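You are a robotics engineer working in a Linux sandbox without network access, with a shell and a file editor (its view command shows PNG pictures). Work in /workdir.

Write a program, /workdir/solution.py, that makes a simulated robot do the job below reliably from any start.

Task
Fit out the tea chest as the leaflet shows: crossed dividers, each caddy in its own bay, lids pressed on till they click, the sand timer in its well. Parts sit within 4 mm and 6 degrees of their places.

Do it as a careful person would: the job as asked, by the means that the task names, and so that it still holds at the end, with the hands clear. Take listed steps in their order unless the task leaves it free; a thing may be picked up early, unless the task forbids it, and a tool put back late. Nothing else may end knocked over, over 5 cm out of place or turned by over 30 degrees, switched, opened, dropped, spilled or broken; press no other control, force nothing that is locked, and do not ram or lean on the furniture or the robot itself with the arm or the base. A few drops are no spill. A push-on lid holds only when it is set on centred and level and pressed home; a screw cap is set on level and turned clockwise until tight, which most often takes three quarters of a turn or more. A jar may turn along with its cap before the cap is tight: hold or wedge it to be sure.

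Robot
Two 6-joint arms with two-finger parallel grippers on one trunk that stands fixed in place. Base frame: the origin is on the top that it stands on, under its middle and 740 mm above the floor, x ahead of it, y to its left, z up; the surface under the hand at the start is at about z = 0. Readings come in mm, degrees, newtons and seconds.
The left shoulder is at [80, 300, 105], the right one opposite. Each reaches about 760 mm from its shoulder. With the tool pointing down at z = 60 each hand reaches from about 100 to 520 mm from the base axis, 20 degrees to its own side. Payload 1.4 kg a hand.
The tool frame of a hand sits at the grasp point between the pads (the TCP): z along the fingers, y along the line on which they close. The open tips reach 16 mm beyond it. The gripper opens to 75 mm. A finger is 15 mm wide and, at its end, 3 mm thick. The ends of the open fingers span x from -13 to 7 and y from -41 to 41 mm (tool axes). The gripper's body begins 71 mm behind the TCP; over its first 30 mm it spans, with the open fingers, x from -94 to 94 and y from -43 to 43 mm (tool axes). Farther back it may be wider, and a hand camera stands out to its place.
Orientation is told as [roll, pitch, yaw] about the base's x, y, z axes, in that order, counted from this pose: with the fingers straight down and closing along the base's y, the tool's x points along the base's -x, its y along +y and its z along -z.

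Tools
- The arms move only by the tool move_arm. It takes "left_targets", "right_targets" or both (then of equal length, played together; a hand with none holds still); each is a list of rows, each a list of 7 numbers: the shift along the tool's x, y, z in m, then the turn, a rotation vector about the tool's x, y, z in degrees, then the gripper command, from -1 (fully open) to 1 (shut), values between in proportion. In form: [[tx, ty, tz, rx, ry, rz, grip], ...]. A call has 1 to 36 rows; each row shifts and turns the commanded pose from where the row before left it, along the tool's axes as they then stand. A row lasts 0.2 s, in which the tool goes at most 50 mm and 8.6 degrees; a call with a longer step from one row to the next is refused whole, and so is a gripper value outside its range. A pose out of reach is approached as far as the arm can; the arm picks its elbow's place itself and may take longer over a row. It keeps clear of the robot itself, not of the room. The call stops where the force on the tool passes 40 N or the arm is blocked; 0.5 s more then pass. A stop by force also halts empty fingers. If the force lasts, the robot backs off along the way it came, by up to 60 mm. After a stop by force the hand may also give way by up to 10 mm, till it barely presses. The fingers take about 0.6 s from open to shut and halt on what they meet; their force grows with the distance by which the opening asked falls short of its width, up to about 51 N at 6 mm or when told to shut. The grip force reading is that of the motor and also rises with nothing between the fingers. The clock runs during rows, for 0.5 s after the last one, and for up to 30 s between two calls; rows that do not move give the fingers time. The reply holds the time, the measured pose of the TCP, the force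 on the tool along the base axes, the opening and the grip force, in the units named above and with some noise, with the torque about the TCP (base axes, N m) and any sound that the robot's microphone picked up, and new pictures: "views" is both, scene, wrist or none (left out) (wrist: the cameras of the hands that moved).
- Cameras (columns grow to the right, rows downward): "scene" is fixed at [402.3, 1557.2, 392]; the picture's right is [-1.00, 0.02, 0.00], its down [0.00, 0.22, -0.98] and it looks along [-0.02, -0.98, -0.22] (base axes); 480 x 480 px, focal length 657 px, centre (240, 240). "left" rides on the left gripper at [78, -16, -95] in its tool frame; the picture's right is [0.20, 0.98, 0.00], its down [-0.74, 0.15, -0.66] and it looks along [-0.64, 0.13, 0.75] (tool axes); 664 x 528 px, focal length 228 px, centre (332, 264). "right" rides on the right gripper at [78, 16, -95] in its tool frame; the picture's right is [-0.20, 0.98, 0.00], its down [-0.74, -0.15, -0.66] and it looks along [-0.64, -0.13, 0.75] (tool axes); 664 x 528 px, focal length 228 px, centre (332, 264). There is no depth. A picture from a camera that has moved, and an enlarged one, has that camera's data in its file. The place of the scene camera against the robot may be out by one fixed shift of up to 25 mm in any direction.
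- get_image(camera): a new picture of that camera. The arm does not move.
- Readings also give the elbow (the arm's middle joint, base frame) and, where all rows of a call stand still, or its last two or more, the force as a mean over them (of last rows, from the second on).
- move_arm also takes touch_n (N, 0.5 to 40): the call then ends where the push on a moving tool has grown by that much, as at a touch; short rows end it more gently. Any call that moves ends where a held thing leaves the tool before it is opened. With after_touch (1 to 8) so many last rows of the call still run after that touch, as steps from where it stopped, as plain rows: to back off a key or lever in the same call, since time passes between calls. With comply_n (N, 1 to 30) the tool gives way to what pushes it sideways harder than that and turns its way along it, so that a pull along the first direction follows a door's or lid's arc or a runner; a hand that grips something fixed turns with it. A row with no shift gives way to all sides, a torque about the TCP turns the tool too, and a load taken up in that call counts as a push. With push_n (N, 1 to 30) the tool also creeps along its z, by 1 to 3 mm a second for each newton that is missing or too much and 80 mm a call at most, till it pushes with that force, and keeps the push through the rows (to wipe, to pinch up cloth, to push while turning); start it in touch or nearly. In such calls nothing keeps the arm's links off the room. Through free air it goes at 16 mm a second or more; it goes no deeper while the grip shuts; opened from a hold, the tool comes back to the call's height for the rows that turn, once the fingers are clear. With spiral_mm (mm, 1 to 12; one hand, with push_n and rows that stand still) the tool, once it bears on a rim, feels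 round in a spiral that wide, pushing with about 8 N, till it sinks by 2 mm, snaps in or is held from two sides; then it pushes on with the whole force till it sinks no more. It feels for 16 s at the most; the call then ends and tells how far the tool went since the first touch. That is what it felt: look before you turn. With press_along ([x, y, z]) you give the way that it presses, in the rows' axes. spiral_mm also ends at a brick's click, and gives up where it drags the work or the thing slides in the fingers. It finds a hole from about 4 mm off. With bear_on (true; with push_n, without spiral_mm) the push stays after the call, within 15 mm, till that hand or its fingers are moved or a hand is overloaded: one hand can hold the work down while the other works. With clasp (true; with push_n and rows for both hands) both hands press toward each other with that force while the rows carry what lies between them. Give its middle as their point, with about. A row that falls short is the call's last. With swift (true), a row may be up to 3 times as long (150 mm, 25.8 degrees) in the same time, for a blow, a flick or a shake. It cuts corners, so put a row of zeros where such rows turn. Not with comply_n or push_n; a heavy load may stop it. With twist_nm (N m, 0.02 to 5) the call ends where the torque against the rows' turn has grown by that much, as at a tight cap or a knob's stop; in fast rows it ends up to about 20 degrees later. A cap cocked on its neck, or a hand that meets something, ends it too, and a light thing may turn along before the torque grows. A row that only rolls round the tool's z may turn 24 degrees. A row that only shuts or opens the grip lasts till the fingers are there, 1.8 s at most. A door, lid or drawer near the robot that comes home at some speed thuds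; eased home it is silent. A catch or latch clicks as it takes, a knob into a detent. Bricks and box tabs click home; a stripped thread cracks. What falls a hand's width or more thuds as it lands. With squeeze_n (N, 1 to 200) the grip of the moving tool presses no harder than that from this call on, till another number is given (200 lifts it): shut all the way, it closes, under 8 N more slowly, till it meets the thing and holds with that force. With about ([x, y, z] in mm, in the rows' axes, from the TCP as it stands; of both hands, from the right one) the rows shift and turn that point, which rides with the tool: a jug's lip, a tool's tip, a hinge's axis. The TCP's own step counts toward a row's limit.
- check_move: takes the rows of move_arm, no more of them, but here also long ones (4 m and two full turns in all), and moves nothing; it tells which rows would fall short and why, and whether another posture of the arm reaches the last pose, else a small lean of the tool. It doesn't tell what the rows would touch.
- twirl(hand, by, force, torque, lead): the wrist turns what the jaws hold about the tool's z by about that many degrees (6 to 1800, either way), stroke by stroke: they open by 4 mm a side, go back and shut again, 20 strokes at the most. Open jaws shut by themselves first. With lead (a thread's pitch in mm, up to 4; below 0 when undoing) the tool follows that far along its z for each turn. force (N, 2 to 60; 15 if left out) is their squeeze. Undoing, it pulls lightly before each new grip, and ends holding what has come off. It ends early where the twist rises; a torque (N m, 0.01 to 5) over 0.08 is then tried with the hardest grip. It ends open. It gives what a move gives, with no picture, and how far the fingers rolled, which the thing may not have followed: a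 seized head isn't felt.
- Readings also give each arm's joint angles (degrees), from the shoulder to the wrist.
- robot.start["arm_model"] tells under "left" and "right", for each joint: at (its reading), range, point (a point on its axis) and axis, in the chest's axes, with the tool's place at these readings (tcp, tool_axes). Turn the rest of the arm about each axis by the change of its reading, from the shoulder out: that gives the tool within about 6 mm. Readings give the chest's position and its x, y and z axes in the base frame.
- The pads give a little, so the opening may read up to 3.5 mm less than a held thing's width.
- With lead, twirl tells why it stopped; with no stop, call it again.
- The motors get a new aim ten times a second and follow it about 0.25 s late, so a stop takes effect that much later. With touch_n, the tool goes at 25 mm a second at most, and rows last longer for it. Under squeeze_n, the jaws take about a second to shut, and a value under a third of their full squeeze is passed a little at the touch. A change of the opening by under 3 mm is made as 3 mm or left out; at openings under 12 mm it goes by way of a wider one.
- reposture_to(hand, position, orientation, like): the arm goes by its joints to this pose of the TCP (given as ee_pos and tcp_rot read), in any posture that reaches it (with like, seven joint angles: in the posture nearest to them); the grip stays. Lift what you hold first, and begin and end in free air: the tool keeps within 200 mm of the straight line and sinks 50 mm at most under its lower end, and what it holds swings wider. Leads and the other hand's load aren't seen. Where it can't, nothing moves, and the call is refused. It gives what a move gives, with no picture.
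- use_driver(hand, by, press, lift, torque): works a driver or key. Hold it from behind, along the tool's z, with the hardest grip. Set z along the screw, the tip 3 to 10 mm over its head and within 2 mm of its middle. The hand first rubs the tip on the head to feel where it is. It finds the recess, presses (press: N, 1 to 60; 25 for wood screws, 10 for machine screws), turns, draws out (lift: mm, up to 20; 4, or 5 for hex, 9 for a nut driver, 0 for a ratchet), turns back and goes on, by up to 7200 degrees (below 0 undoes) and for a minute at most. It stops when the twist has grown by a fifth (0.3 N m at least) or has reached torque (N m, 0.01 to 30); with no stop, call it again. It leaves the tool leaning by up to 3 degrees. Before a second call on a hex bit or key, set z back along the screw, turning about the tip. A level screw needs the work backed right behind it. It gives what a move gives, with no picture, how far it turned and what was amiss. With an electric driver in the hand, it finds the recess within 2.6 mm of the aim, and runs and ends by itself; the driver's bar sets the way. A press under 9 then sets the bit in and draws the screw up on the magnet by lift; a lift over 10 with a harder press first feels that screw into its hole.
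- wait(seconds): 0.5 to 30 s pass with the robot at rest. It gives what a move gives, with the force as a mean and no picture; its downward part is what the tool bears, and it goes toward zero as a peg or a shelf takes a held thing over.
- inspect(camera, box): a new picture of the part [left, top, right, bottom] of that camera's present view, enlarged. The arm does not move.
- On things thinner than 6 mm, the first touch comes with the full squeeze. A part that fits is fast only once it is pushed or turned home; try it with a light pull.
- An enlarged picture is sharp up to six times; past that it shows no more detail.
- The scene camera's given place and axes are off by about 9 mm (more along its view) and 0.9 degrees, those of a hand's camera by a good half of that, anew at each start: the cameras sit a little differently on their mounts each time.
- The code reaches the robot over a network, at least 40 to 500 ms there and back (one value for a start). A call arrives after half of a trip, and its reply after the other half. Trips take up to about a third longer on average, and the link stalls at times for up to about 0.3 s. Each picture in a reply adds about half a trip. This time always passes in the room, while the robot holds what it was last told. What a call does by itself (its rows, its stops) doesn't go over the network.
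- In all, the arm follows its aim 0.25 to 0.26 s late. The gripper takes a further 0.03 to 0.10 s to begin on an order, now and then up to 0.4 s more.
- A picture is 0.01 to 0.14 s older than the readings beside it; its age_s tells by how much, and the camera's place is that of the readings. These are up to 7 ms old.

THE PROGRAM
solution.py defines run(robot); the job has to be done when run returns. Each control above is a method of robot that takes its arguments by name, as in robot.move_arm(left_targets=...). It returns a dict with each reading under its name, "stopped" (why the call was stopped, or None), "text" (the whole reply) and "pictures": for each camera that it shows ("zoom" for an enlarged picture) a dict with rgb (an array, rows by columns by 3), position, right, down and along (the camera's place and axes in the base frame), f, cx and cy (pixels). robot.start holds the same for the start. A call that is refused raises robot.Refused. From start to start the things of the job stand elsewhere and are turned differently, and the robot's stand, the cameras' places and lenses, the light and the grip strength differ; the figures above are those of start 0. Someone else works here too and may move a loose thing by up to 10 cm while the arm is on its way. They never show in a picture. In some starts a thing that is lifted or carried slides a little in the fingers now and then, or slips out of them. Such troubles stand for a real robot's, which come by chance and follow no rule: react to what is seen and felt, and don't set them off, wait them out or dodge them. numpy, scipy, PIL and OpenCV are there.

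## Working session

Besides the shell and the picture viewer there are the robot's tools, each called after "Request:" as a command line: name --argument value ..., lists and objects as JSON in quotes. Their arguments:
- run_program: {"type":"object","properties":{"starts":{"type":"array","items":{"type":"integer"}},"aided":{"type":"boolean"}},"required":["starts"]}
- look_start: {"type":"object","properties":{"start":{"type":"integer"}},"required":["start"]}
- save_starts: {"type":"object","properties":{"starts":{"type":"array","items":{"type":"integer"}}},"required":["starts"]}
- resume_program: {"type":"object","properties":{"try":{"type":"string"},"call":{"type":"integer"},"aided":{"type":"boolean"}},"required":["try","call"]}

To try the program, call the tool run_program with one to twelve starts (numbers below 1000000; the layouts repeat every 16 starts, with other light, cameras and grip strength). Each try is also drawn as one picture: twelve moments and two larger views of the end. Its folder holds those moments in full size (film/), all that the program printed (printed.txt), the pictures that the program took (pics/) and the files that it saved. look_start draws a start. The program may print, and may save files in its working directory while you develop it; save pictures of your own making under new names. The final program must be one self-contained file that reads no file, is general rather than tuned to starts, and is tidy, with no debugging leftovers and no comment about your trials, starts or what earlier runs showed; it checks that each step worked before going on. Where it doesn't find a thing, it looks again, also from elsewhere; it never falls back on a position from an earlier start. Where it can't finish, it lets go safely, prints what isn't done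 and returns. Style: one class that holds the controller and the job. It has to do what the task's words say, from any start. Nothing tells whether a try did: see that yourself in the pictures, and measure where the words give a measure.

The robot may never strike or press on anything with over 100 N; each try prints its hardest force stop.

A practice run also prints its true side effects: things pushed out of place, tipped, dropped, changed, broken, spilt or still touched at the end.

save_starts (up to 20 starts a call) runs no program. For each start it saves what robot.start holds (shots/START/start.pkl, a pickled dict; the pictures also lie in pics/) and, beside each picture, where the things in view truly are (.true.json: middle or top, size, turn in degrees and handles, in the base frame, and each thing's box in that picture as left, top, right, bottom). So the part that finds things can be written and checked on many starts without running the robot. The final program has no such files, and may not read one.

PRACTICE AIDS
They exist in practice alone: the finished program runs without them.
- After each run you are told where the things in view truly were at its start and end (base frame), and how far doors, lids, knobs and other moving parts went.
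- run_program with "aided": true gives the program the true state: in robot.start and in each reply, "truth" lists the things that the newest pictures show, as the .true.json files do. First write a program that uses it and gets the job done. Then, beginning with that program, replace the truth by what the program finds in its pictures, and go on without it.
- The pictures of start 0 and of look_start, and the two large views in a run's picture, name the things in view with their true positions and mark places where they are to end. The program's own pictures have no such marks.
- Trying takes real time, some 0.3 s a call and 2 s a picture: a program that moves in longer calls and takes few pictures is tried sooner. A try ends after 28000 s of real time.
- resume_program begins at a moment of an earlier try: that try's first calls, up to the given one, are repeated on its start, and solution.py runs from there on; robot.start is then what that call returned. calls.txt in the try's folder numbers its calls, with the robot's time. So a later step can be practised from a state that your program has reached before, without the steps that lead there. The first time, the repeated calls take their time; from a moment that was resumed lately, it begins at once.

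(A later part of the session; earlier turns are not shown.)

```bash
cd /workdir && cat src/c_vision.py
```

```text
# ---------------------------------------------------------------------------- pictures

TABLE_RGB = np.array([88.0, 104.5, 123.0])
ANY = (-999, 999)
PAINTS = {  # ranges of hue, saturation and value once the table has been scaled to TABLE_RGB
    "table": [((203, 221), (0.2, 0.37), ANY)],
    "mahogany": [((-12, 20), (0.17, 2), ANY)],
    "walnut": [((2, 27), (0.1, 0.5), ANY)],
    "wood": [((27, 56), (0.13, 0.62), ANY)],
    "dark divider": [((17, 28), (0.1, 0.5), ANY)],
    "pale divider": [((36.5, 60), (0.11, 0.4), ANY)],
    "red": [((-28, 5), (0.3, 2), ANY)],
    "green": [((105, 185), (0.2, 2), ANY)],
    "blue": [((205, 240), (0.41, 2), ANY)],
    "yellow": [((35, 64), (0.3, 2), ANY)],
    "brass": [((35, 64), (0.3, 2), ANY), ((18, 40), (0.68, 2), ANY)],
    "paper": [(ANY, (-1, 0.16), (70, 999))],
    "ink": [((-40, 65), (0.14, 2), ANY)],
    "black": [(ANY, (-1, 0.24), (-99, 70))],
    "glass": [],
}


def table_gains(picture):
    """The gains that bring the blue table, which fills most of the picture's top, to TABLE_RGB."""
    pixels = cv2.blur(picture["rgb"], (5, 5))[:200:4, 100:-100:4].reshape(-1, 3) + 1.0
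    blueness = pixels[:, 2] / pixels[:, 0]
    table = np.abs(blueness / np.percentile(blueness, 80) - 1) < 0.05
    return TABLE_RGB / np.median(pixels[table], axis=0)


def make_view(picture, gains):
    rgb = (picture["rgb"] * gains).astype(np.float32)
    hsv = cv2.cvtColor(cv2.GaussianBlur(rgb, (0, 0), 0.8), cv2.COLOR_RGB2HSV)
    hsv[..., 0] = (hsv[..., 0] + 60) % 360 - 60
    return SimpleNamespace(rgb=rgb.astype(np.float16), hsv=hsv.astype(np.float16), masks={}, focal=picture["f"],
                           centre=np.array([picture["cx"], picture["cy"]]) - 0.5, size=np.array(rgb.shape[1::-1]))


def mask(view, colour):
    """How much each pixel has that colour, from 0 to 255."""
    if colour not in view.masks:
        hsv, share = view.hsv.astype(np.float32), np.zeros(view.rgb.shape[:2], np.float32)
        for ranges in PAINTS[colour]:
            low, high = np.array(ranges, np.float32).T
            inside = np.minimum(hsv - low, high - hsv) / np.array([6, 0.08, 20], np.float32)
            share = np.maximum(share, np.clip(inside + 0.5, 0, 1).prod(2))
        view.masks[colour] = (255 * share).astype(np.uint8)
    return view.masks[colour]


def alike_in_colour(shape, other):
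    return PAINTS[shape.solids[0].colour][0] == PAINTS[other.solids[0].colour][0]


def pixels_of(view, points):
    local = (points - view.camera[:3, 3]) @ view.camera[:3, :3]
    return view.focal * local[..., :2] / np.maximum(local[..., 2:], 1.0) + view.centre


def rays_of(view, pixels):
    return np.c_[(pixels - view.centre) / view.focal, np.ones(len(pixels))] @ view.camera[:3, :3].T


def read(image, pixels):
    """The image's values at pixels (rows x columns x 2)."""
    return cv2.remap(image.astype(np.float32), np.clip(pixels, -9, 9999).astype(np.float32), None,
                     cv2.INTER_LINEAR, borderMode=cv2.BORDER_REPLICATE)


def painted(view, colour, pixels):
    """How much these pixels have that colour, from 0 to 1."""
    return read(mask(view, colour), pixels) / 255


def in_frame(view, pixels):
    return ((pixels > 3) & (pixels < view.size - 4)).all(-1)


def in_sight(view, points, screens):
    """Which points lie in the picture and not behind one of the screens (shapes with poses)."""
    clear = in_frame(view, pixels_of(view, points))
    eye = view.camera[:3, 3]
    rays = points - eye
    for shape, pose in screens:
        middle = moved(pose, [shape.middle])[0] - eye
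        along = np.clip(rays @ middle / (rays ** 2).sum(1), 0, 1)
        near = clear & (norm(rays * along[:, None] - middle, axis=1) < shape.radius + 2)
        if near.any():
            entries = cast(shape, moved(inv(pose), [eye])[0], rays[near] @ pose[:3, :3], grown=1.2)
            clear[near] = entries.min(0) > 1
    return clear


def facing_edges(view, shape, pose):
    """The edge pieces that the shape itself does not hide.

    inward points into the shape where a piece is on its outline and is zero elsewhere.
    """
    eye = moved(inv(pose), [view.camera[:3, 3]])[0]
    edges = [shape.edges]
    for (radius, foot, top), side in product(shape.drums, (-1, 1)):
        if norm(eye[:2]) > radius:
            angle = np.arctan2(eye[Y], eye[X]) + side * np.arccos(radius / norm(eye[:2]))
            x, y = radius * np.cos(angle), radius * np.sin(angle)
            edges.append(line((x, y, foot), (x, y, top), pitch=3))
    edges = np.vstack(edges)
    edges = edges[cast(shape, eye, edges[:, :3] - eye, grown=-0.25).min(0) > 1]
    rays = edges[:, :3] - eye
    across = np.cross(rays, edges[:, 3:6])
    across /= norm(across, axis=1, keepdims=True) + 1e-9
    one, other = (cast(shape, eye, rays + 0.45 * side * across) for side in (1, -1))
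    side = np.isfinite(one.min(0)) * 1.0 - np.isfinite(other.min(0))
    colours = np.array([part.colour for part in shape.solids])[np.minimum(one, other).argmin(0)]
    keep = (side != 0) | (edges[:, 6] > 0)
    edges = moved_edges(pose, edges[keep])
    return SimpleNamespace(points=edges[:, :3], runs=edges[:, 3:6], side=side[keep],
                           inward=(across * side[:, None])[keep] @ pose[:3, :3].T,
                           colours=colours[keep])


def subset(edges, keep):
    return SimpleNamespace(**{key: value[keep] for key, value in vars(edges).items()})


def colour_scores(view, shape, pose, shifts, screens):
    """For each shift: how well the colours change at the outline. Also the part of it in sight."""
    edges = facing_edges(view, shape, pose)
    edges = subset(edges, (edges.side != 0) & (edges.colours != "glass"))
    clear = in_sight(view, edges.points, screens)
    scores = np.zeros(len(shifts))
    for colour, depth in product(set(edges.colours[clear]), (0.7, 1.6)):
        part = subset(edges, clear & (edges.colours == colour))
        inner, outer = (pixels_of(view, part.points + way * shape.band * part.inward + shifts[:, None])
                        for way in (depth, -depth))
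        apart = 0.7 * (1 - painted(view, colour, outer)) + 0.3 * painted(view, "table", outer)
        scores += (painted(view, colour, inner) * apart * in_frame(view, inner)).sum(1) / 2
    return scores / max(clear.sum(), 1), clear.sum() / max(len(clear), 1)


def table_shifts(reach, pitch):
    steps = np.arange(-reach, reach + 0.1, pitch)
    return np.stack(grid(steps, steps, [0.0]), -1)


def blobs(view, shape):
    """Points at which a patch of the shape's first colour could be that shape's first solid."""
    part = shape.solids[0]
    patches = (mask(view, part.colour) > 127).astype(np.uint8)
    patches = cv2.morphologyEx(patches, cv2.MORPH_OPEN, np.ones((3, 3), np.uint8))
    _, _, stats, middles = cv2.connectedComponentsWithStats(patches)
    rays = rays_of(view, middles[1:])
    depth = (shape.patch[Z] - view.camera[Z, 3]) / np.minimum(rays[:, Z], -1e-3)
    area = stats[1:, cv2.CC_STAT_AREA] * (depth / view.focal) ** 2 / norm(rays, axis=1)
    share = area / np.prod(np.sort(np.ptp(part.corners, axis=0))[1:])
    likely = (share > 0.1) & (share < 4) & (depth > 0) & (depth * norm(rays, axis=1) < 750)
    return (view.camera[:3, 3] + rays * depth[:, None])[likely]


def end_for_end(shape, pose):
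    return pose @ shift(z=shape.height) @ turn(Y, 180)


def mark_faces(shape, pose, cameras):
    """Whether the mark of the lower end is turned so that a camera can see it."""
    _, marks, _, (low, high) = shape.mark
    rays = (inv(pose) @ cameras)[..., :3, 3] - marks[:, :3].mean(0)
    cosine = rays[..., Z] / norm(rays, axis=-1)
    return (low < cosine) & (cosine < high)


def mark_score(view, shape, pose, screens):
    """1 where the mark of the lower end shows as in that pose, -1 where it lacks, 0 if hidden."""
    colour, marks, least, _ = shape.mark
    points = moved(pose, marks[:, :3])
    share = painted(view, colour, pixels_of(view, points)[None]).mean()
    seen = mark_faces(shape, pose, view.camera) and in_sight(view, points, screens).mean() > 0.9
    return seen * np.clip((share - least) / 0.2, -1, 1)


def right_way_up(view, shape, pose, screens):
    """Above zero if the shape's ends show as in that pose, below zero if the other way round."""
    if not shape.mark:
        return 1.0
    return mark_score(view, shape, pose, screens) - mark_score(view, shape, end_for_end(shape, pose), screens)


def along_ray(view, point):
    """A frame at the point whose x leads away from the camera."""
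    ray = point - view.camera[:3, 3]
    return shift(*point) @ turn(Z, bearing(ray)) @ turn(Y, np.degrees(np.arcsin(-ray[Z] / norm(ray))))


def edge_peaks(view, edges, pixels, runs, normals, span, count=5):
    """The offsets (px) and strengths (0 to 1) of the clearest steps in colour across each piece."""
    offsets = np.arange(-span - 3, span + 3.1, 0.5)
    taps = (pixels[:, None, None] + offsets[:, None, None] * normals[:, None, None]
            + np.linspace(-0.35, 0.35, 5)[:, None] * runs[:, None, None]).reshape(len(pixels), -1, 2)
    profile = read(view.rgb, taps).reshape(len(pixels), -1, 5, 3).mean(2)
    slope = 2 * norm(ndimage.gaussian_filter1d(profile, 2.0, axis=1, order=1), axis=2)
    strength = slope / (slope + 1.5 + 0.03 * profile.mean(2))
    for colour in set(edges.colours[edges.side != 0]):
        rows = (edges.colours == colour) & (edges.side != 0)
        share = painted(view, colour, taps[rows]).reshape(rows.sum(), -1, 5).mean(2)
        rise = 9 * ndimage.gaussian_filter1d(share, 3.0, axis=1, order=1) * edges.side[rows, None]
        strength[rows] *= 1 + 0.7 * np.clip(rise, -1, 1)
    before, here, after = slope[:, 5:-7], slope[:, 6:-6], slope[:, 7:-5]
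    strength = strength[:, 6:-6] * ((here > before) & (here >= after)) / 1.7
    places = offsets[6:-6] + np.clip(
        0.25 * (before - after) / np.minimum(before - 2 * here + after, -1e-6), -0.5, 0.5)
    best = np.argsort(-strength, axis=1)[:, :count]
    return np.take_along_axis(places, best, 1), np.take_along_axis(strength, best, 1)


def best_step(rates, places, strengths, noise, starts, span):
    """The step (in units of its spread) that lays most edge pieces onto peaks."""
    def agree(steps, width):
        misses = places - (steps @ rates.T)[..., None]
        votes = strengths * np.exp(-0.5 * (misses / width[:, None]) ** 2)
        chosen = votes.argmax(2)[..., None]
        return (np.take_along_axis(values, chosen, 2)[..., 0] for values in (misses, votes))

    steps = starts
    for wide, kept in zip(span * np.array([0.2, 0.14, 0.1, 0.06, 0.03, 0, 0, 0]),
                          (60, 40, 30, 20, 20, 10, 3, 1)):
        width = np.maximum(wide, 1.5 * noise)
        misses, votes = agree(steps, width)
        order = np.argsort(0.004 * (steps ** 2).sum(1) - votes.mean(1))[:kept]
        steps, misses, votes = steps[order], misses[order], votes[order]
        weights = votes / width ** 2
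        firmness = (rates.T * weights[:, None]) @ rates
        pull = (weights * misses) @ rates - steps
        steps = steps + np.linalg.solve(firmness + np.eye(6), pull[..., None])[..., 0]
    return steps[0], firmness[0], np.clip(votes[0] / 0.3, 0, 1).mean()


def match(view, shape, pose, pivot, spread, screens):
    """Fits the shape's edges to the picture, or gives None if too few are in sight.

    The pose may be off by about spread (three shifts, three turns) in the axes of the pivot.
    """
    spread, step, anchor = np.array(spread, float), np.zeros(6), inv(pose) @ pivot
    for scatter in (1.0, 0.25, 0.0):
        axes = pivot @ to_pose(step * spread)
        edges = facing_edges(view, shape, axes @ inv(anchor))
        runs = (pixels_of(view, edges.points + edges.runs / 2)
                - pixels_of(view, edges.points - edges.runs / 2))
        clear = in_sight(view, edges.points, screens) & (norm(runs, axis=1) > 0.3)
        if clear.sum() < 12:
            return None
        edges, runs = subset(edges, clear), runs[clear]
        pixels = pixels_of(view, edges.points)
        normals = np.c_[-runs[:, 1], runs[:, 0]] / norm(runs, axis=1, keepdims=True)
        nudged = moved(axes @ to_pose(np.diag(spread) / 100) @ inv(axes), edges.points)
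        rates = 100 * ((pixels_of(view, nudged) - pixels) * normals).sum(2).T
        span = int(np.clip(3 * scatter * np.percentile(norm(rates, axis=1), 85), 4, 60))
        places, strengths = edge_peaks(view, edges, pixels, runs, normals, span)
        noise = np.hypot(0.45, 0.12 * view.focal / norm(edges.points - view.camera[:3, 3], axis=1))
        starts = np.random.default_rng(0).normal(size=(1 + int(1200 * scatter), 6))
        starts *= scatter * np.linspace(0, 1.6, len(starts))[:, None] ** 0.5
        step, firmness, quality = best_step(rates, places + (rates @ step)[:, None], strengths,
                                            noise, step + starts, span)
    return SimpleNamespace(pose=pivot @ to_pose(step * spread) @ inv(anchor), anchor=anchor,
                           firmness=firmness / np.outer(spread, spread), quality=quality,
                           surprise=norm(step), share=clear.mean(), edges=edges)


def find_leaflet(views, chest, direction):
    """The pose beyond the chest at which the leaflet's eight drawings show best, and how well."""
    across, up, margin = grid(np.add.outer((-150, -50, 50, 150), (-20, 15)).ravel(), (60, 188), (-45, 50))
    ink, paper = (np.c_[across, 0.473 * way - 96, 0.881 * way + 2] for way in (up, up + margin))
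    results = []
    for yaw in np.arange(direction - 180, direction, 4):
        poses = shift(*chest) @ turn(Z, yaw) @ shift(*grid(range(-300, 301, 12), range(180, 560, 10)))
        scores = np.zeros(len(poses))
        for view in views:
            dark, light = (pixels_of(view, moved(poses, spots)) for spots in (ink, paper))
            scores += (painted(view, "ink", dark) * painted(view, "paper", light)
                       * in_frame(view, dark) * in_frame(view, light)).mean(1) / len(views)
        results.append((poses[scores.argmax()], scores.max()))
    return max(results, key=lambda result: result[1])


def board_poses(evidence, corner, pitch, random, count=5):
    """A few poses of a divider that take in most of the evidence, given for a grid of cells."""
    face = np.stack(grid(np.linspace(-58, 58, 12), [0], np.linspace(-19, 19, 5)), -1)
    points = np.vstack([face + (0, aside, 0) for aside in (0, -15, 15)])
    cells = corner + pitch * np.argwhere(evidence >= np.sort(evidence, axis=None)[-700])
    for _ in range(count):
        poses = to_pose(np.c_[random.choice(cells, 12000), random.uniform(-120, 120, (12000, 3))])
        for size, kept in zip(12 * 0.75 ** np.arange(10), (300, 200, 100, 60, 40, 20, 10, 5, 3, 1)):
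            values = ndimage.map_coordinates(evidence, (moved(poses, points) - corner).T / pitch, order=1, cval=-1)
            scores = values[:len(face)].mean(0) - 0.7 * np.maximum(values[len(face):], 0).mean(0)
            best = poses[np.argsort(-scores)[:kept]]
            poses = random.choice(best, 3000) @ to_pose(random.normal(0, size, (3000, 6)))
        yield best[0] @ shift(z=-21.5)


def wall_frames(pose, angles):
    """Frames on a caddy's wall at these angles from its front; their x points outwards."""
    return pose @ turn(Z, angles - 90) @ shift(25.4)


def squareness(frames, cameras):
    """How squarely each camera (rows) faces the wall at each of its frames (columns), from 0 to 1."""
    rays = cameras[:, None, :3, 3] - frames[:, :3, 3]
    return np.clip(2 * (rays * frames[:, :3, X]).sum(-1) / norm(rays, axis=-1) - 0.3, 0, 1)


def label_steps(view, pose, screens):
    """For each degree that a caddy may be turned from the pose: the step from paint to white at an
    end of its label, or -1 where neither end would be in sight."""
    results = []
    for end in LABEL_ENDS:
        frames = wall_frames(pose, np.arange(360) + end)
        points = moved(frames, [(0, 0, z) for z in (68, 66.5, *np.arange(48.5, 63, 1.5))])
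        facing = abs(wrapped(bearing(view.camera[:3, 3] - points[:, 0]) - heading(frames))) < 67
        clear = facing & in_sight(view, points.reshape(-1, 3), screens).reshape(360, -1).all(1)
        white = np.log(read(view.rgb, pixels_of(view, points)).min(2) + 5)
        slope = -3.8 * np.sign(end) * ndimage.gaussian_filter1d(white, 1.5, axis=0, order=1, mode="wrap")
        steps = np.percentile(slope[:, 2:], 15, axis=1) - np.maximum(slope[:, :2].mean(1), 0)
        results.append(np.where(ndimage.minimum_filter1d(clear, 5, mode="wrap"), np.maximum(steps, 0), -1))
    return np.max(results, axis=0)
```

```bash
cd /workdir && sed -n 1,480p src/d_fitter.py
```

```text
# ---------------------------------------------------------------------------- the job

JOINT_RANGE = np.array([[-140, -85, 20, -86, -86, -116], [140, 115, 170, 87, 86, 116]])
JOINT_LAG = np.array([0.05, 0.25, 0.1, 0.45, 0.4, 0.35])
SWINGS = np.array([-70, 115])
LOOKOUT = np.array([0.0, -30, 100, 85, 0, 0])
# An arm's errors, by rows: the joints' offsets, their sag per metre of lever, their play;
# the tool's drift and the foot's lean; the tool's place on the wrist.
USUAL_ERRORS = np.array([[0] * 6, [0, 1, 0, 5, 5, 0], [-0.1, -0.04, -0.02, -0.02, -0.07, -0.04],
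                         [0] * 6, [0] * 6])
ERROR_SPREAD = np.array([[0.15, 1, 1, 4, 2.5, 2.5], [0.01, 1.5, 2, 4, 5, 2], [0.1] * 6,
                         [20, 20, 20, 0.5, 0.5, 0.01], [2, 2, 2, 0.3, 0.3, 0.3]])
CAMERA_DOUBT = (0.3, 0.3, 0.3, 0.08, 0.08, 0.08)


def handling(width, heights, depth, tilts, headings=24, symmetry=1, aside=0,
             leans=(0, -15, 15, -90, 90), **facts):
    """How a kind of part is taken and put.

    The fingers meet it at one of the heights, aside from its axis and that deep beyond the
    tool's origin, at these tilts and from so many headings; it may be let go at these leans.
    gap is the opening on the way to it and steepest the hand's greatest tilt for seating it.
    rise is how deep it goes into its seat; by hover above that, it is clear of its neighbours.
    """
    height, tilt, around = grid(heights, tilts, np.arange(headings) * 360 / headings)
    grasps = turn(Z, around) @ shift(aside, 0, height) @ turn(Y, -tilt) @ DOWN @ shift(z=-depth)
    return SimpleNamespace(width=width, grasps=grasps, height=height, tilt=tilt, around=around,
                           dislike=0.08 * abs(tilt - 15), headings=headings, leans=leans,
                           turns=turn(Z, np.arange(symmetry) * 360 / symmetry), **facts)


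def righting(width, heights, leans, steepest, squeeze):
    """How a fallen part is taken: best so that the hand can stand it up, else lay it down anew."""
    kind = handling(width, heights, 8, np.arange(-172, 180, 8), leans=leans,
                    gap=width + 13, squeeze=squeeze, rise=0)
    steep = np.interp(abs(kind.tilt), (steepest - 12, steepest, steepest + 4), (0, 5, 40))
    kind.dislike = (np.maximum(steep, 40 * (kind.height < max(heights) / 2))
                    + 8 * abs(np.sin(np.radians(kind.around)))
                    + np.maximum(abs(kind.tilt) - max(leans) - 25, 0) ** 2 / 10)
    return kind


def by_the_edges():
    """How a divider that lies flat is taken."""
    aside, tilt, end, face = grid((-50, -12, 12, 30, 50), (-24, -12, 0, 8, 15, 22, 30, 37), (0, 180), (-90, 90))
    grasps = (shift(z=21.5) @ turn(X, face) @ turn(Z, end) @ shift(aside, 0, 0.06 * abs(tilt))
              @ turn(Y, -tilt) @ DOWN @ shift(z=-14))
    return SimpleNamespace(width=43, grasps=grasps, tilt=tilt, height=aside, gap=56, squeeze=25, rise=0,
                           dislike=0.1 * abs(tilt) + 0.05 * abs(aside - 12))


TILTS = (-36, -24, -12, 0, 8, 15, 22, 30, 37, 44, 50, 56, 62)
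HANDLING = {
    **dict.fromkeys(DIVIDERS, handling(6, [28], 8, TILTS[3:-2], headings=2, symmetry=2, aside=19,
                                       gap=32, squeeze=50, rise=43, hover=30, steepest=50)),
    **dict.fromkeys(CADDIES, handling(50, [66], 8, TILTS,
                                      gap=75, squeeze=30, rise=43, hover=40, steepest=44)),
    **dict.fromkeys(LIDS, handling(16, [21.5], 10, TILTS[:-2], symmetry=24,
                                   gap=40, squeeze=40, rise=7, hover=18, steepest=30)),
    TIMER: handling(28, [72], 8, TILTS, symmetry=24, gap=55, squeeze=20, rise=25, hover=30, steepest=37),
}
RIGHTING = {
    **dict.fromkeys(DIVIDERS, by_the_edges()),
    **dict.fromkeys(CADDIES, righting(50, [14, 42, 62], (0, -90, 90), steepest=52, squeeze=30)),
    **dict.fromkeys(LIDS, righting(50, [8], (-50, 50, -65, 65, -135, 135), steepest=108, squeeze=30)),
    TIMER: righting(28, [6, 72], (0, -90, 90), steepest=60, squeeze=20),
}
# A seated caddy is turned with the fingertips alone, which fit between its neighbours.
TURNING = handling(50, [70], 12, TILTS[2:-4], headings=72, aside=-3, gap=60, squeeze=20)
# Poses in which the tips of the shut fingers touch a point.
TOUCHES = handling(0, [0], 16, TILTS[:-4]).grasps
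# Poses in which the shut fingers lie flat on a lid's knob, with the hand on its side.
STROKES = np.array([turn(Z, around) @ shift(3, 0, 32) @ turn(Y, -tilt) @ turn(Z, roll) @ DOWN @ shift(2, 0, -8)
                    for around, tilt, roll in product((0, -15, 15, -30, 30), (58, 62, 66, 70), (-90, 90))])
SEATS = {  # in the leaflet's order: what carries each part, and where
    **{name: ("chest", shift(z=CHEST_FLOOR) @ turn(Z, yaw)) for name, yaw in zip(DIVIDERS, (0, 90))},
    **{name: ("chest", shift(x * BAY, y * BAY, CHEST_FLOOR))
       for name, (x, y) in zip(CADDIES, ((-1, 1), (1, 1), (-1, -1), (1, -1)))},
    **{name: (caddy, shift(z=67)) for name, caddy in zip(LIDS, CADDIES)},
    TIMER: ("chest", shift(WELL_X, 0, CHEST_FLOOR)),
}


class Setback(Exception):
    """A step did not work out."""


class Defeat(Exception):
    """The job cannot be finished."""


class Missing(Setback):
    """A thing is not where it was thought to be."""

    def __init__(self, name):
        super().__init__(f"the {name} is not where it was")
        self.name = name


def make_arm(start, name):
    inward = 1 if name == "right" else -1
    mount = shift(79, 16 * inward, -95)
    mount[:3, :3] = Rotation.from_matrix([[-0.203 * inward, -0.7384, -0.6432],
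                                          [0.9792, -0.153 * inward, -0.1332 * inward],
                                          [0, -0.6568, 0.754]]).as_matrix()
    arm = SimpleNamespace(name=name, inward=inward, mount=mount, errors=USUAL_ERRORS, gap=75.0,
                          foot=shift(*start["chest position"]) @ shift(60, -300 * inward),
                          way=np.zeros(6), gains=None, views=[], sights=[])
    arm.home = arm.aim = arm.joints = read_joints(arm, start)
    return arm


def read_joints(arm, reply):
    pose = shift(*reply[f"{arm.name}_ee_pos"])
    pose[:3, :3] = Rotation.from_euler("xyz", reply[f"{arm.name}_tcp_rot"], degrees=True).as_matrix()
    return joints_for(inv(arm.foot) @ pose @ DOWN)


def joint_errors(arm, joints):
    """How far the joints are from their readings. The drift fades as the elbow straightens."""
    offsets, sag, _, base, _ = arm.errors
    bent = np.clip(joints, (-180, -180, 32, -180, -80, -180), (180, 180, 170, 180, 80, 180))
    drift = np.degrees(inv(jacobian(bent))[..., :3] @ base[:3])
    return offsets + sag * levers(joints) + drift / np.maximum(abs(drift).max(-1, keepdims=True) / 9, 1)


def foot_of(arm):
    return arm.foot @ to_pose(arm.errors[3] * (0, 0, 0, 1, 1, 1))


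def tool_at(arm, joints, way=0.0):
    """Where the tool truly is at these readings, after the joints last turned that way."""
    true_joints = joints + joint_errors(arm, joints) + arm.errors[2] * way
    return foot_of(arm) @ link_poses(true_joints)[-1] @ to_pose(arm.errors[4])


def joints_at(arm, tool):
    """The inverse of tool_at."""
    joints = true_joints = joints_for(inv(foot_of(arm)) @ tool @ inv(to_pose(arm.errors[4])))
    for gain in (1, 0.7, 0.85, 1):
        joints = joints + gain * (true_joints - joint_errors(arm, joints) - joints)
    return joints


def slack(arm, joints):
    """How much farther the arm could stretch."""
    bend = (joints + joint_errors(arm, joints))[..., 2] - ELBOW_CRANK
    return (UPPER_ARM + FOREARM) * (1 - np.cos(np.radians(bend / 2)))


def limits(arm, joints):
    """The lowest and highest readings near a posture: a joint that is read amiss meets its stop early."""
    errors = joint_errors(arm, joints)
    return JOINT_RANGE[0] + np.maximum(-errors - 3, 0), JOINT_RANGE[1] - np.maximum(errors - 3, 0)


def overbend(arm, joints):
    """How far the wrist would be bent beyond its limit."""
    return (joints - limits(arm, joints)[1])[..., 3]


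def room(arm, joints):
    """How far the joints are from their limits; below zero also where the arm is too short."""
    low, high = limits(arm, joints)
    return np.minimum(np.minimum(joints - low, high - joints).min(-1), slack(arm, joints) - 1)


def rows_for(arm, aims):
    """The targets that take the arm's aim through these postures."""
    poses = link_poses(np.vstack([arm.aim, *aims]))[-1]
    steps = to_step(inv(poses[:-1]) @ poses[1:]) / (1000, 1000, 1000, 1, 1, 1)
    return {f"{arm.name}_targets": [[*step, 1 - float(arm.gap) / 37.5] for step in steps.tolist()]}


def in_steps(postures, length=35.0, angle=7.0):
    """The way through the postures, in steps of the tool that are about that long at most."""
    steps = []
    for start, end in zip(postures, postures[1:]):
        poses = link_poses(np.linspace(start, end, 11))[-1]
        size = norm(to_step(inv(poses[:-1]) @ poses[1:]).reshape(-1, 2, 3), axis=2) / (length, angle)
        steps += list(np.linspace(start, end, 2 + int(10 * size.max()))[1:])
    return np.array(steps)


def overlooked(cameras, points):
    """How well a hand camera sees points from above, from 0 to 1, if nothing is in between."""
    x, y, z = np.moveaxis(moved(inv(cameras), points), -1, 0)
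    aside = norm(points[:, :2] - cameras[..., None, :2, 3], axis=-1) / cameras[..., None, Z, 3]
    return ((abs(x) < 1.1 * z) & (y > -0.95 * z) & (y < -0.2 * z)) * np.clip(2 - aside, 0.01, 1)


def convincing(found):
    return found.quality > 0.7 and found.share > 0.45


def fallen(pose):
    return lean(pose) > 25


class TeaChestFitter:
    """Does the job with the arm that is nearer to the chest."""

    def __init__(self, robot):
        self.robot, self.reply = robot, robot.start
        self.arms = [make_arm(robot.start, name) for name in ("left", "right")]
        self.shapes, self.places = dict(SHAPES, wall=WALL), {}
        self.lost = {**dict.fromkeys((*CADDIES, "stand", TIMER, *LIDS), np.eye(4)), **IN_STAND}
        self.carriers = dict.fromkeys(DIVIDERS, "stand")
        self.hints, self.dismissed, self.outlooks, self.table = {}, [], [], None
        self.load = self.hold = self.kind = None
        self.done, self.clicked, self.setbacks = set(), set(), dict.fromkeys(SEATS, 0)
        self.random = np.random.default_rng(0)

    # ------------------------------------------------------------------------ moving

    def tool(self):
        return tool_at(self.arm, self.arm.joints, self.arm.way)

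    def posture(self, tool):
        """The readings for a tool pose. Where the wrist is at its end, the hand tips about its lowest part."""
        tip = tool @ (self.hold if self.load else shift(z=12))
        for _ in range(5):
            joints = joints_at(self.arm, tool)
            excess = np.clip(overbend(self.arm, joints), 0, 10)
            pivot = shift(*tip[..., :3, 3].T) @ turn(Z, joints[..., 0])
            tool = pivot @ turn(Y, -excess / 2) @ inv(pivot) @ tool
        return joints

    def send(self, aims, **options):
        """Plays one row for each aim of the joints. Tells whether nothing stopped them."""
        arm = self.arm
        for first in range(0, len(aims), 36):
            part = aims[first:first + 36]
            self.reply = self.robot.move_arm(**rows_for(arm, part), **options)
            if any(word in str(self.reply.get("heard")) for word in ("snap", "click")):
                self.clicked.add(self.load)
            for change in np.diff([arm.aim, *part], axis=0):
                arm.way = np.clip(arm.way + change / JOINT_LAG, -1, 1)
            arm.joints = read_joints(arm, self.reply)
            arm.aim = arm.joints + JOINT_LAG * arm.way
            if self.reply["stopped"]:
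                return False
            if abs(part[-1] - arm.aim).max() > 3:
                break
            if "push_n" not in options:
                arm.aim += 0.35 * (part[-1] - arm.aim)
        return True

    def swing(self, *postures):
        """Turns the joints through the postures as far as they will go. Tells whether they arrived."""
        aims = in_steps([self.arm.aim, *postures, postures[-1]])
        aims = np.clip(aims, *limits(self.arm, aims))
        if not self.send(aims):
            if self.load:
                self.set_gap(0)
                self.check_grip()
            raise Setback("the arm was stopped on its way")
        wanted, reached = link_poses([aims[-1], self.arm.joints])[-1]
        return norm(to_step(inv(wanted) @ reached)) < 15

    def glide(self, tool, pace=15.0, **options):
        """Moves the tool straight to the pose, with the aim ahead by what friction holds back."""
        arm, start = self.arm, self.tool()
        step = to_step(inv(start) @ tool)
        count = 1 + int(max(norm(step[:3]) / pace, norm(step[3:]) / 5))
        path = self.posture(start @ to_pose(np.linspace(0 * step, step, count + 1)))
        way, aims = arm.way, []
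        for before, after in zip(path, path[1:]):
            way = np.clip(way + (after - before) / 0.15, -1, 1)
            aims.append(after + (JOINT_LAG - arm.errors[2]) * way)
        return self.send(aims + aims[-1:], **options)

    def set_gap(self, gap, **options):
        """Opens or shuts the fingers and gives the opening that they reach."""
        self.arm.gap = gap
        self.send([self.arm.aim] * 3, **options)
        return self.opening()

    def opening(self):
        return self.reply[f"{self.arm.name}_opening"]

    def push(self, force, tools):
        """Bears straight down with that force while the tool goes through the poses."""
        arm, tool = self.arm, self.tool()
        aims = arm.aim + self.posture(np.array(tools)) - self.posture(tool)
        self.send(aims, push_n=force, press_along=(-tool[Z, :3]).tolist())

    def lift(self, height):
        self.glide(shift(z=height) @ self.tool(), pace=7)

    def clearance(self, joints, opening, spared=()):
        """The gaps that the fingers and the rest of the arm keep from all that is known."""
        arm = self.arm
        tool = tool_at(arm, joints)
        links = [foot_of(arm) @ link for link in link_poses(joints + joint_errors(arm, joints))]
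        balls = [(tool, [(x, y, -85, 28) for x in (-72, -44, -16) for y in (-25, 25)]
                  + [(-44, 0, -130, 34), (-44, 0, -166, 36), (20, 0, -115, 14), (52, 0, -115, 18),
                     (87, 18 * arm.inward, -108, 19)]),
                 (links[3], [(0, 0, 0, 38), (35, 0, -65, 40), (70, 0, -65, 40)]),
                 (links[2], [(0, 0, z, 35) for z in range(0, 250, 50)])]
        middles = np.concatenate([moved(pose, np.array(rows)[:, :3]) for pose, rows in balls], -2)
        radii = np.array([row[3] for _, rows in balls for row in rows])
        points = np.concatenate([middles, moved(tool, finger_points(opening))], -2)
        gaps = self.gaps(points, spared)
        upper_arm = norm(moved(inv(links[1]), middles[..., :6, :])[..., :2], axis=-1).min(-1) - 85
        return gaps[..., len(radii):].min(-1), np.minimum((gaps[..., :len(radii)] - radii).min(-1), upper_arm)

    def gaps(self, points, spared=(), table=True):
        gaps = [distance(self.shapes[name], pose, points)
                for name, pose in self.places.items() if name not in spared]
        return np.min(gaps + [points[..., Z]] * table, axis=0)

    def lowest(self, tool):
        """The height of the lowest point of the hand and of its load."""
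        points = [finger_points(self.arm.gap), [(100, 0, -95)]]
        if self.load:
            points.append(moved(self.hold, self.shapes[self.load].corners))
        return moved(tool, np.vstack(points))[..., Z].min(-1)

    def way_up(self, joints):
        """Postures that lift the hand over all the parts, as straight as the joints allow."""
        arm, postures = self.arm, [joints]
        tool = tool_at(arm, joints)
        pivot = shift(*tool[:3, 3]) @ turn(Z, joints[0])
        spare = norm(tool[:2, 3] - arm.foot[:2, 3]) - 150
        for rise in range(15, 200, 15):
            if self.lowest(tool_at(arm, postures[-1])) > 118:
                break
            tip, back = grid(range(0, 50, 2), np.unique(np.minimum(range(0, 100, 5), max(spare, -0.8 * rise))))
            options = joints_at(arm, pivot @ shift(-back, 0, rise) @ turn(Y, -tip) @ inv(pivot) @ tool)
            postures.append(options[np.argmin(tip + back - 100 * np.minimum(room(arm, options), 0))])
        return postures

    def route(self, joints):
        """The way up, across and down to the posture, with the arm drawn in as far as needed."""
        up, down = self.way_up(self.arm.aim), self.way_up(joints)[::-1]
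        routes = []
        for fold in (0, 0.15, 0.3, 0.5, 0.75, 1):
            across = [end + fold * (LOOKOUT - end) * (0, 1, 1, 1, 1, 0) for end in (up[-1], down[0])]
            steps = in_steps([up[-1], *across, down[0]])
            gaps = np.minimum(np.minimum(*self.clearance(steps, self.arm.gap)),
                              self.lowest(tool_at(self.arm, steps)) - 90)
            routes.append((np.maximum(25 - gaps, 0).max() + 3 * fold, across))
        return [*up[1:], *min(routes, key=lambda pair: pair[0])[1], *down]

    def travel(self, joints):
        """Goes to the posture, if need be by way of the lookout."""
        if not self.swing(*self.route(joints)):
            self.swing(*self.route(LOOKOUT))
            if not self.swing(*self.route(joints)):
                raise Setback("the arm does not get where it should")

    def stand_off(self, joints):
        """Goes to a high posture and there takes empty fingers out of the camera's way."""
        self.swing(*self.route(joints))
        if not self.load and self.arm.gap < 75:
            self.set_gap(75)

    def reaches(self, tool):
        """Whether the robot itself sees nothing against taking the hand there."""
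        steps = in_steps([self.arm.aim, *self.route(self.posture(shift(z=-3) @ tool))])
        steps = steps[::-(1 + len(steps) // 36)][::-1]
        return "fall short" not in self.robot.check_move(**rows_for(self.arm, steps))["text"]

    # ------------------------------------------------------------------------ looking

    def snap(self):
        return self.robot.get_image(camera=self.arm.name)["pictures"][self.arm.name]

    def look(self, picture=None):
        arm = self.arm
        view = make_view(picture or self.snap(), arm.gains)
        view.joints, view.way = arm.joints, arm.way
        view.hand = hand_shape(self.reply[f"{arm.name}_opening"])
        view.camera = self.tool() @ arm.mount
        return view

    def view_from(self, camera):
        """A stand-in for the picture from that pose, good for its geometry alone."""
        return SimpleNamespace(**{**vars(self.arm.views[0]), "camera": camera})

    def look_at(self, *parts, margin=15.0):
        """An enlarged view of some things (name and pose each)."""
        whole = self.view_from(self.tool() @ self.arm.mount)
        points = np.vstack([moved(pose, self.shapes[name].corners) for name, pose in parts])
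        pixels = pixels_of(whole, np.vstack([points + step for step in margin * np.r_[np.eye(3), -np.eye(3)]]))
        low, high = np.clip([pixels.min(0), pixels.max(0)], 0, whole.size)
        half = whole.size * max(*(high - low) / whole.size, 0.25) / 2
        middle = np.clip((low + high) / 2, half, whole.size - half)
        box = [round(value) for value in (*middle - half, *middle + half)]
        return self.look(self.robot.inspect(camera=self.arm.name, box=box)["pictures"]["zoom"])

    def screens(self, view, name):
        """All that may hide the named thing."""
        tool = view.camera @ inv(self.arm.mount)
        poses = {**self.places, self.load: tool @ self.hold} if self.load else self.places
        return [(view.hand, tool)] + [(self.shapes[other], pose) for other, pose in poses.items()
                                      if other not in (name, "wall", *self.seen_with(name))]

    def outline(self, name):
        shape, known = self.shapes[name], {**self.lost, **self.places}
        for rider in self.seen_with(name):
            shape = joined(shape, self.outline(rider), inv(known[name]) @ known[rider])
        return shape

    def seen_with(self, name):
        """What counts as part of the thing in pictures: a caddy's lid, or all that a lost thing carries."""
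        return self.riders(name) if name in (*CADDIES, *self.lost) else []

    def riders(self, name):
        return [rider for rider, carrier in self.carriers.items() if carrier == name]

    def undermost(self, name):
        """The thing itself if it stands on the table, else what it rests in that does."""
        return self.undermost(self.carriers[name]) if name in self.carriers else name

    def set_place(self, name, pose):
        """Notes a thing's pose; what it carries goes along."""
        known = {**self.lost, **self.places}
        self.places[name] = pose
        self.lost.pop(name, None)
        for rider in self.riders(name):
            self.set_place(rider, pose @ inv(known[name]) @ known[rider])

    def forget(self, name):
        self.lost[name] = self.places.pop(name)
        for rider in self.riders(name):
            self.forget(rider)

    def fit(self, view, name, pose, pivot, spread):
        """Matches the thing in the picture. The result's merit counts both edges and colours."""
        shape, screens = self.outline(name), self.screens(view, name)
        found = match(view, shape, pose, pivot, spread, screens)
        if not found:
            return SimpleNamespace(view=view, pose=pose, quality=0.0, merit=0.0, share=0.0, colour=0.0)
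        found.view = view
        found.colour = colour_scores(view, shape, found.pose, np.zeros((1, 3)), screens)[0][0]
        found.merit = found.quality * found.colour ** 0.5 * min(1, found.share / 0.6)
        return found

    def fit_resting(self, view, name, pose, doubt):
        """Matches a thing near that pose; what stands upright is taken to stay so."""
        shape = self.shapes[name]
        if lean(pose) > 1:
            spread = doubt * np.array([1, 1, 1, 1.5, 1.5, 0.005 if shape.drums else 1])
            return self.fit(view, name, pose, pose @ shift(*shape.middle), spread)
        spread = (doubt, doubt, 0.6 * doubt, 0.4, 0.4, 0.01 if shape.drums else 0.4 * doubt)
        found = self.fit(view, name, pose, pose @ shift(z=shape.height), spread)
        found.pose = levelled(found.pose @ shift(z=shape.height)) @ shift(z=-shape.height)
        return found

    def fit_guess(self, view, name, pose):
        """Matches a thing of which the lean is only guessed. A lean has to explain the picture better."""
        if lean(pose) < 1:
            return self.fit_resting(view, name, pose, 4 if self.shapes[name].drums else 6)
        pivot = along_ray(view, moved(pose, [self.shapes[name].middle])[0])
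        found = self.fit(view, name, pose, pivot, (7, 4, 4, 8, 8, 8))
        found.pose = levelled(found.pose, 1.5 if name in DIVIDERS else 7)
        found.quality -= 0.06
        return found

    def confirm(self, name, doubt, view=None):
        """Measures anew a thing that should be about where it was. Tells whether it is in sight."""
        pose = self.places[name]
        found = self.fit_resting(view or self.look_at((name, pose), margin=6 + 3 * doubt), name, pose, doubt)
        hidden = found.share < 0.3
        if found.quality < 0.75:
            wider = self.fit_resting(self.look_at((name, pose), margin=12 + 6 * doubt), name, pose, 2 * doubt + 2)
            found = wider if wider.quality > found.quality + 0.05 else found
        if found.quality > 0.6:
            whole = "chest" if name in self.done else name
            self.set_place(whole, found.pose @ inv(pose) @ self.places[whole])
        elif not hidden:
            raise Missing(name)
        return found.quality > 0.6

    def review(self):
        """Makes sure that the things near the hand are still in their places."""
        view = self.look()
```

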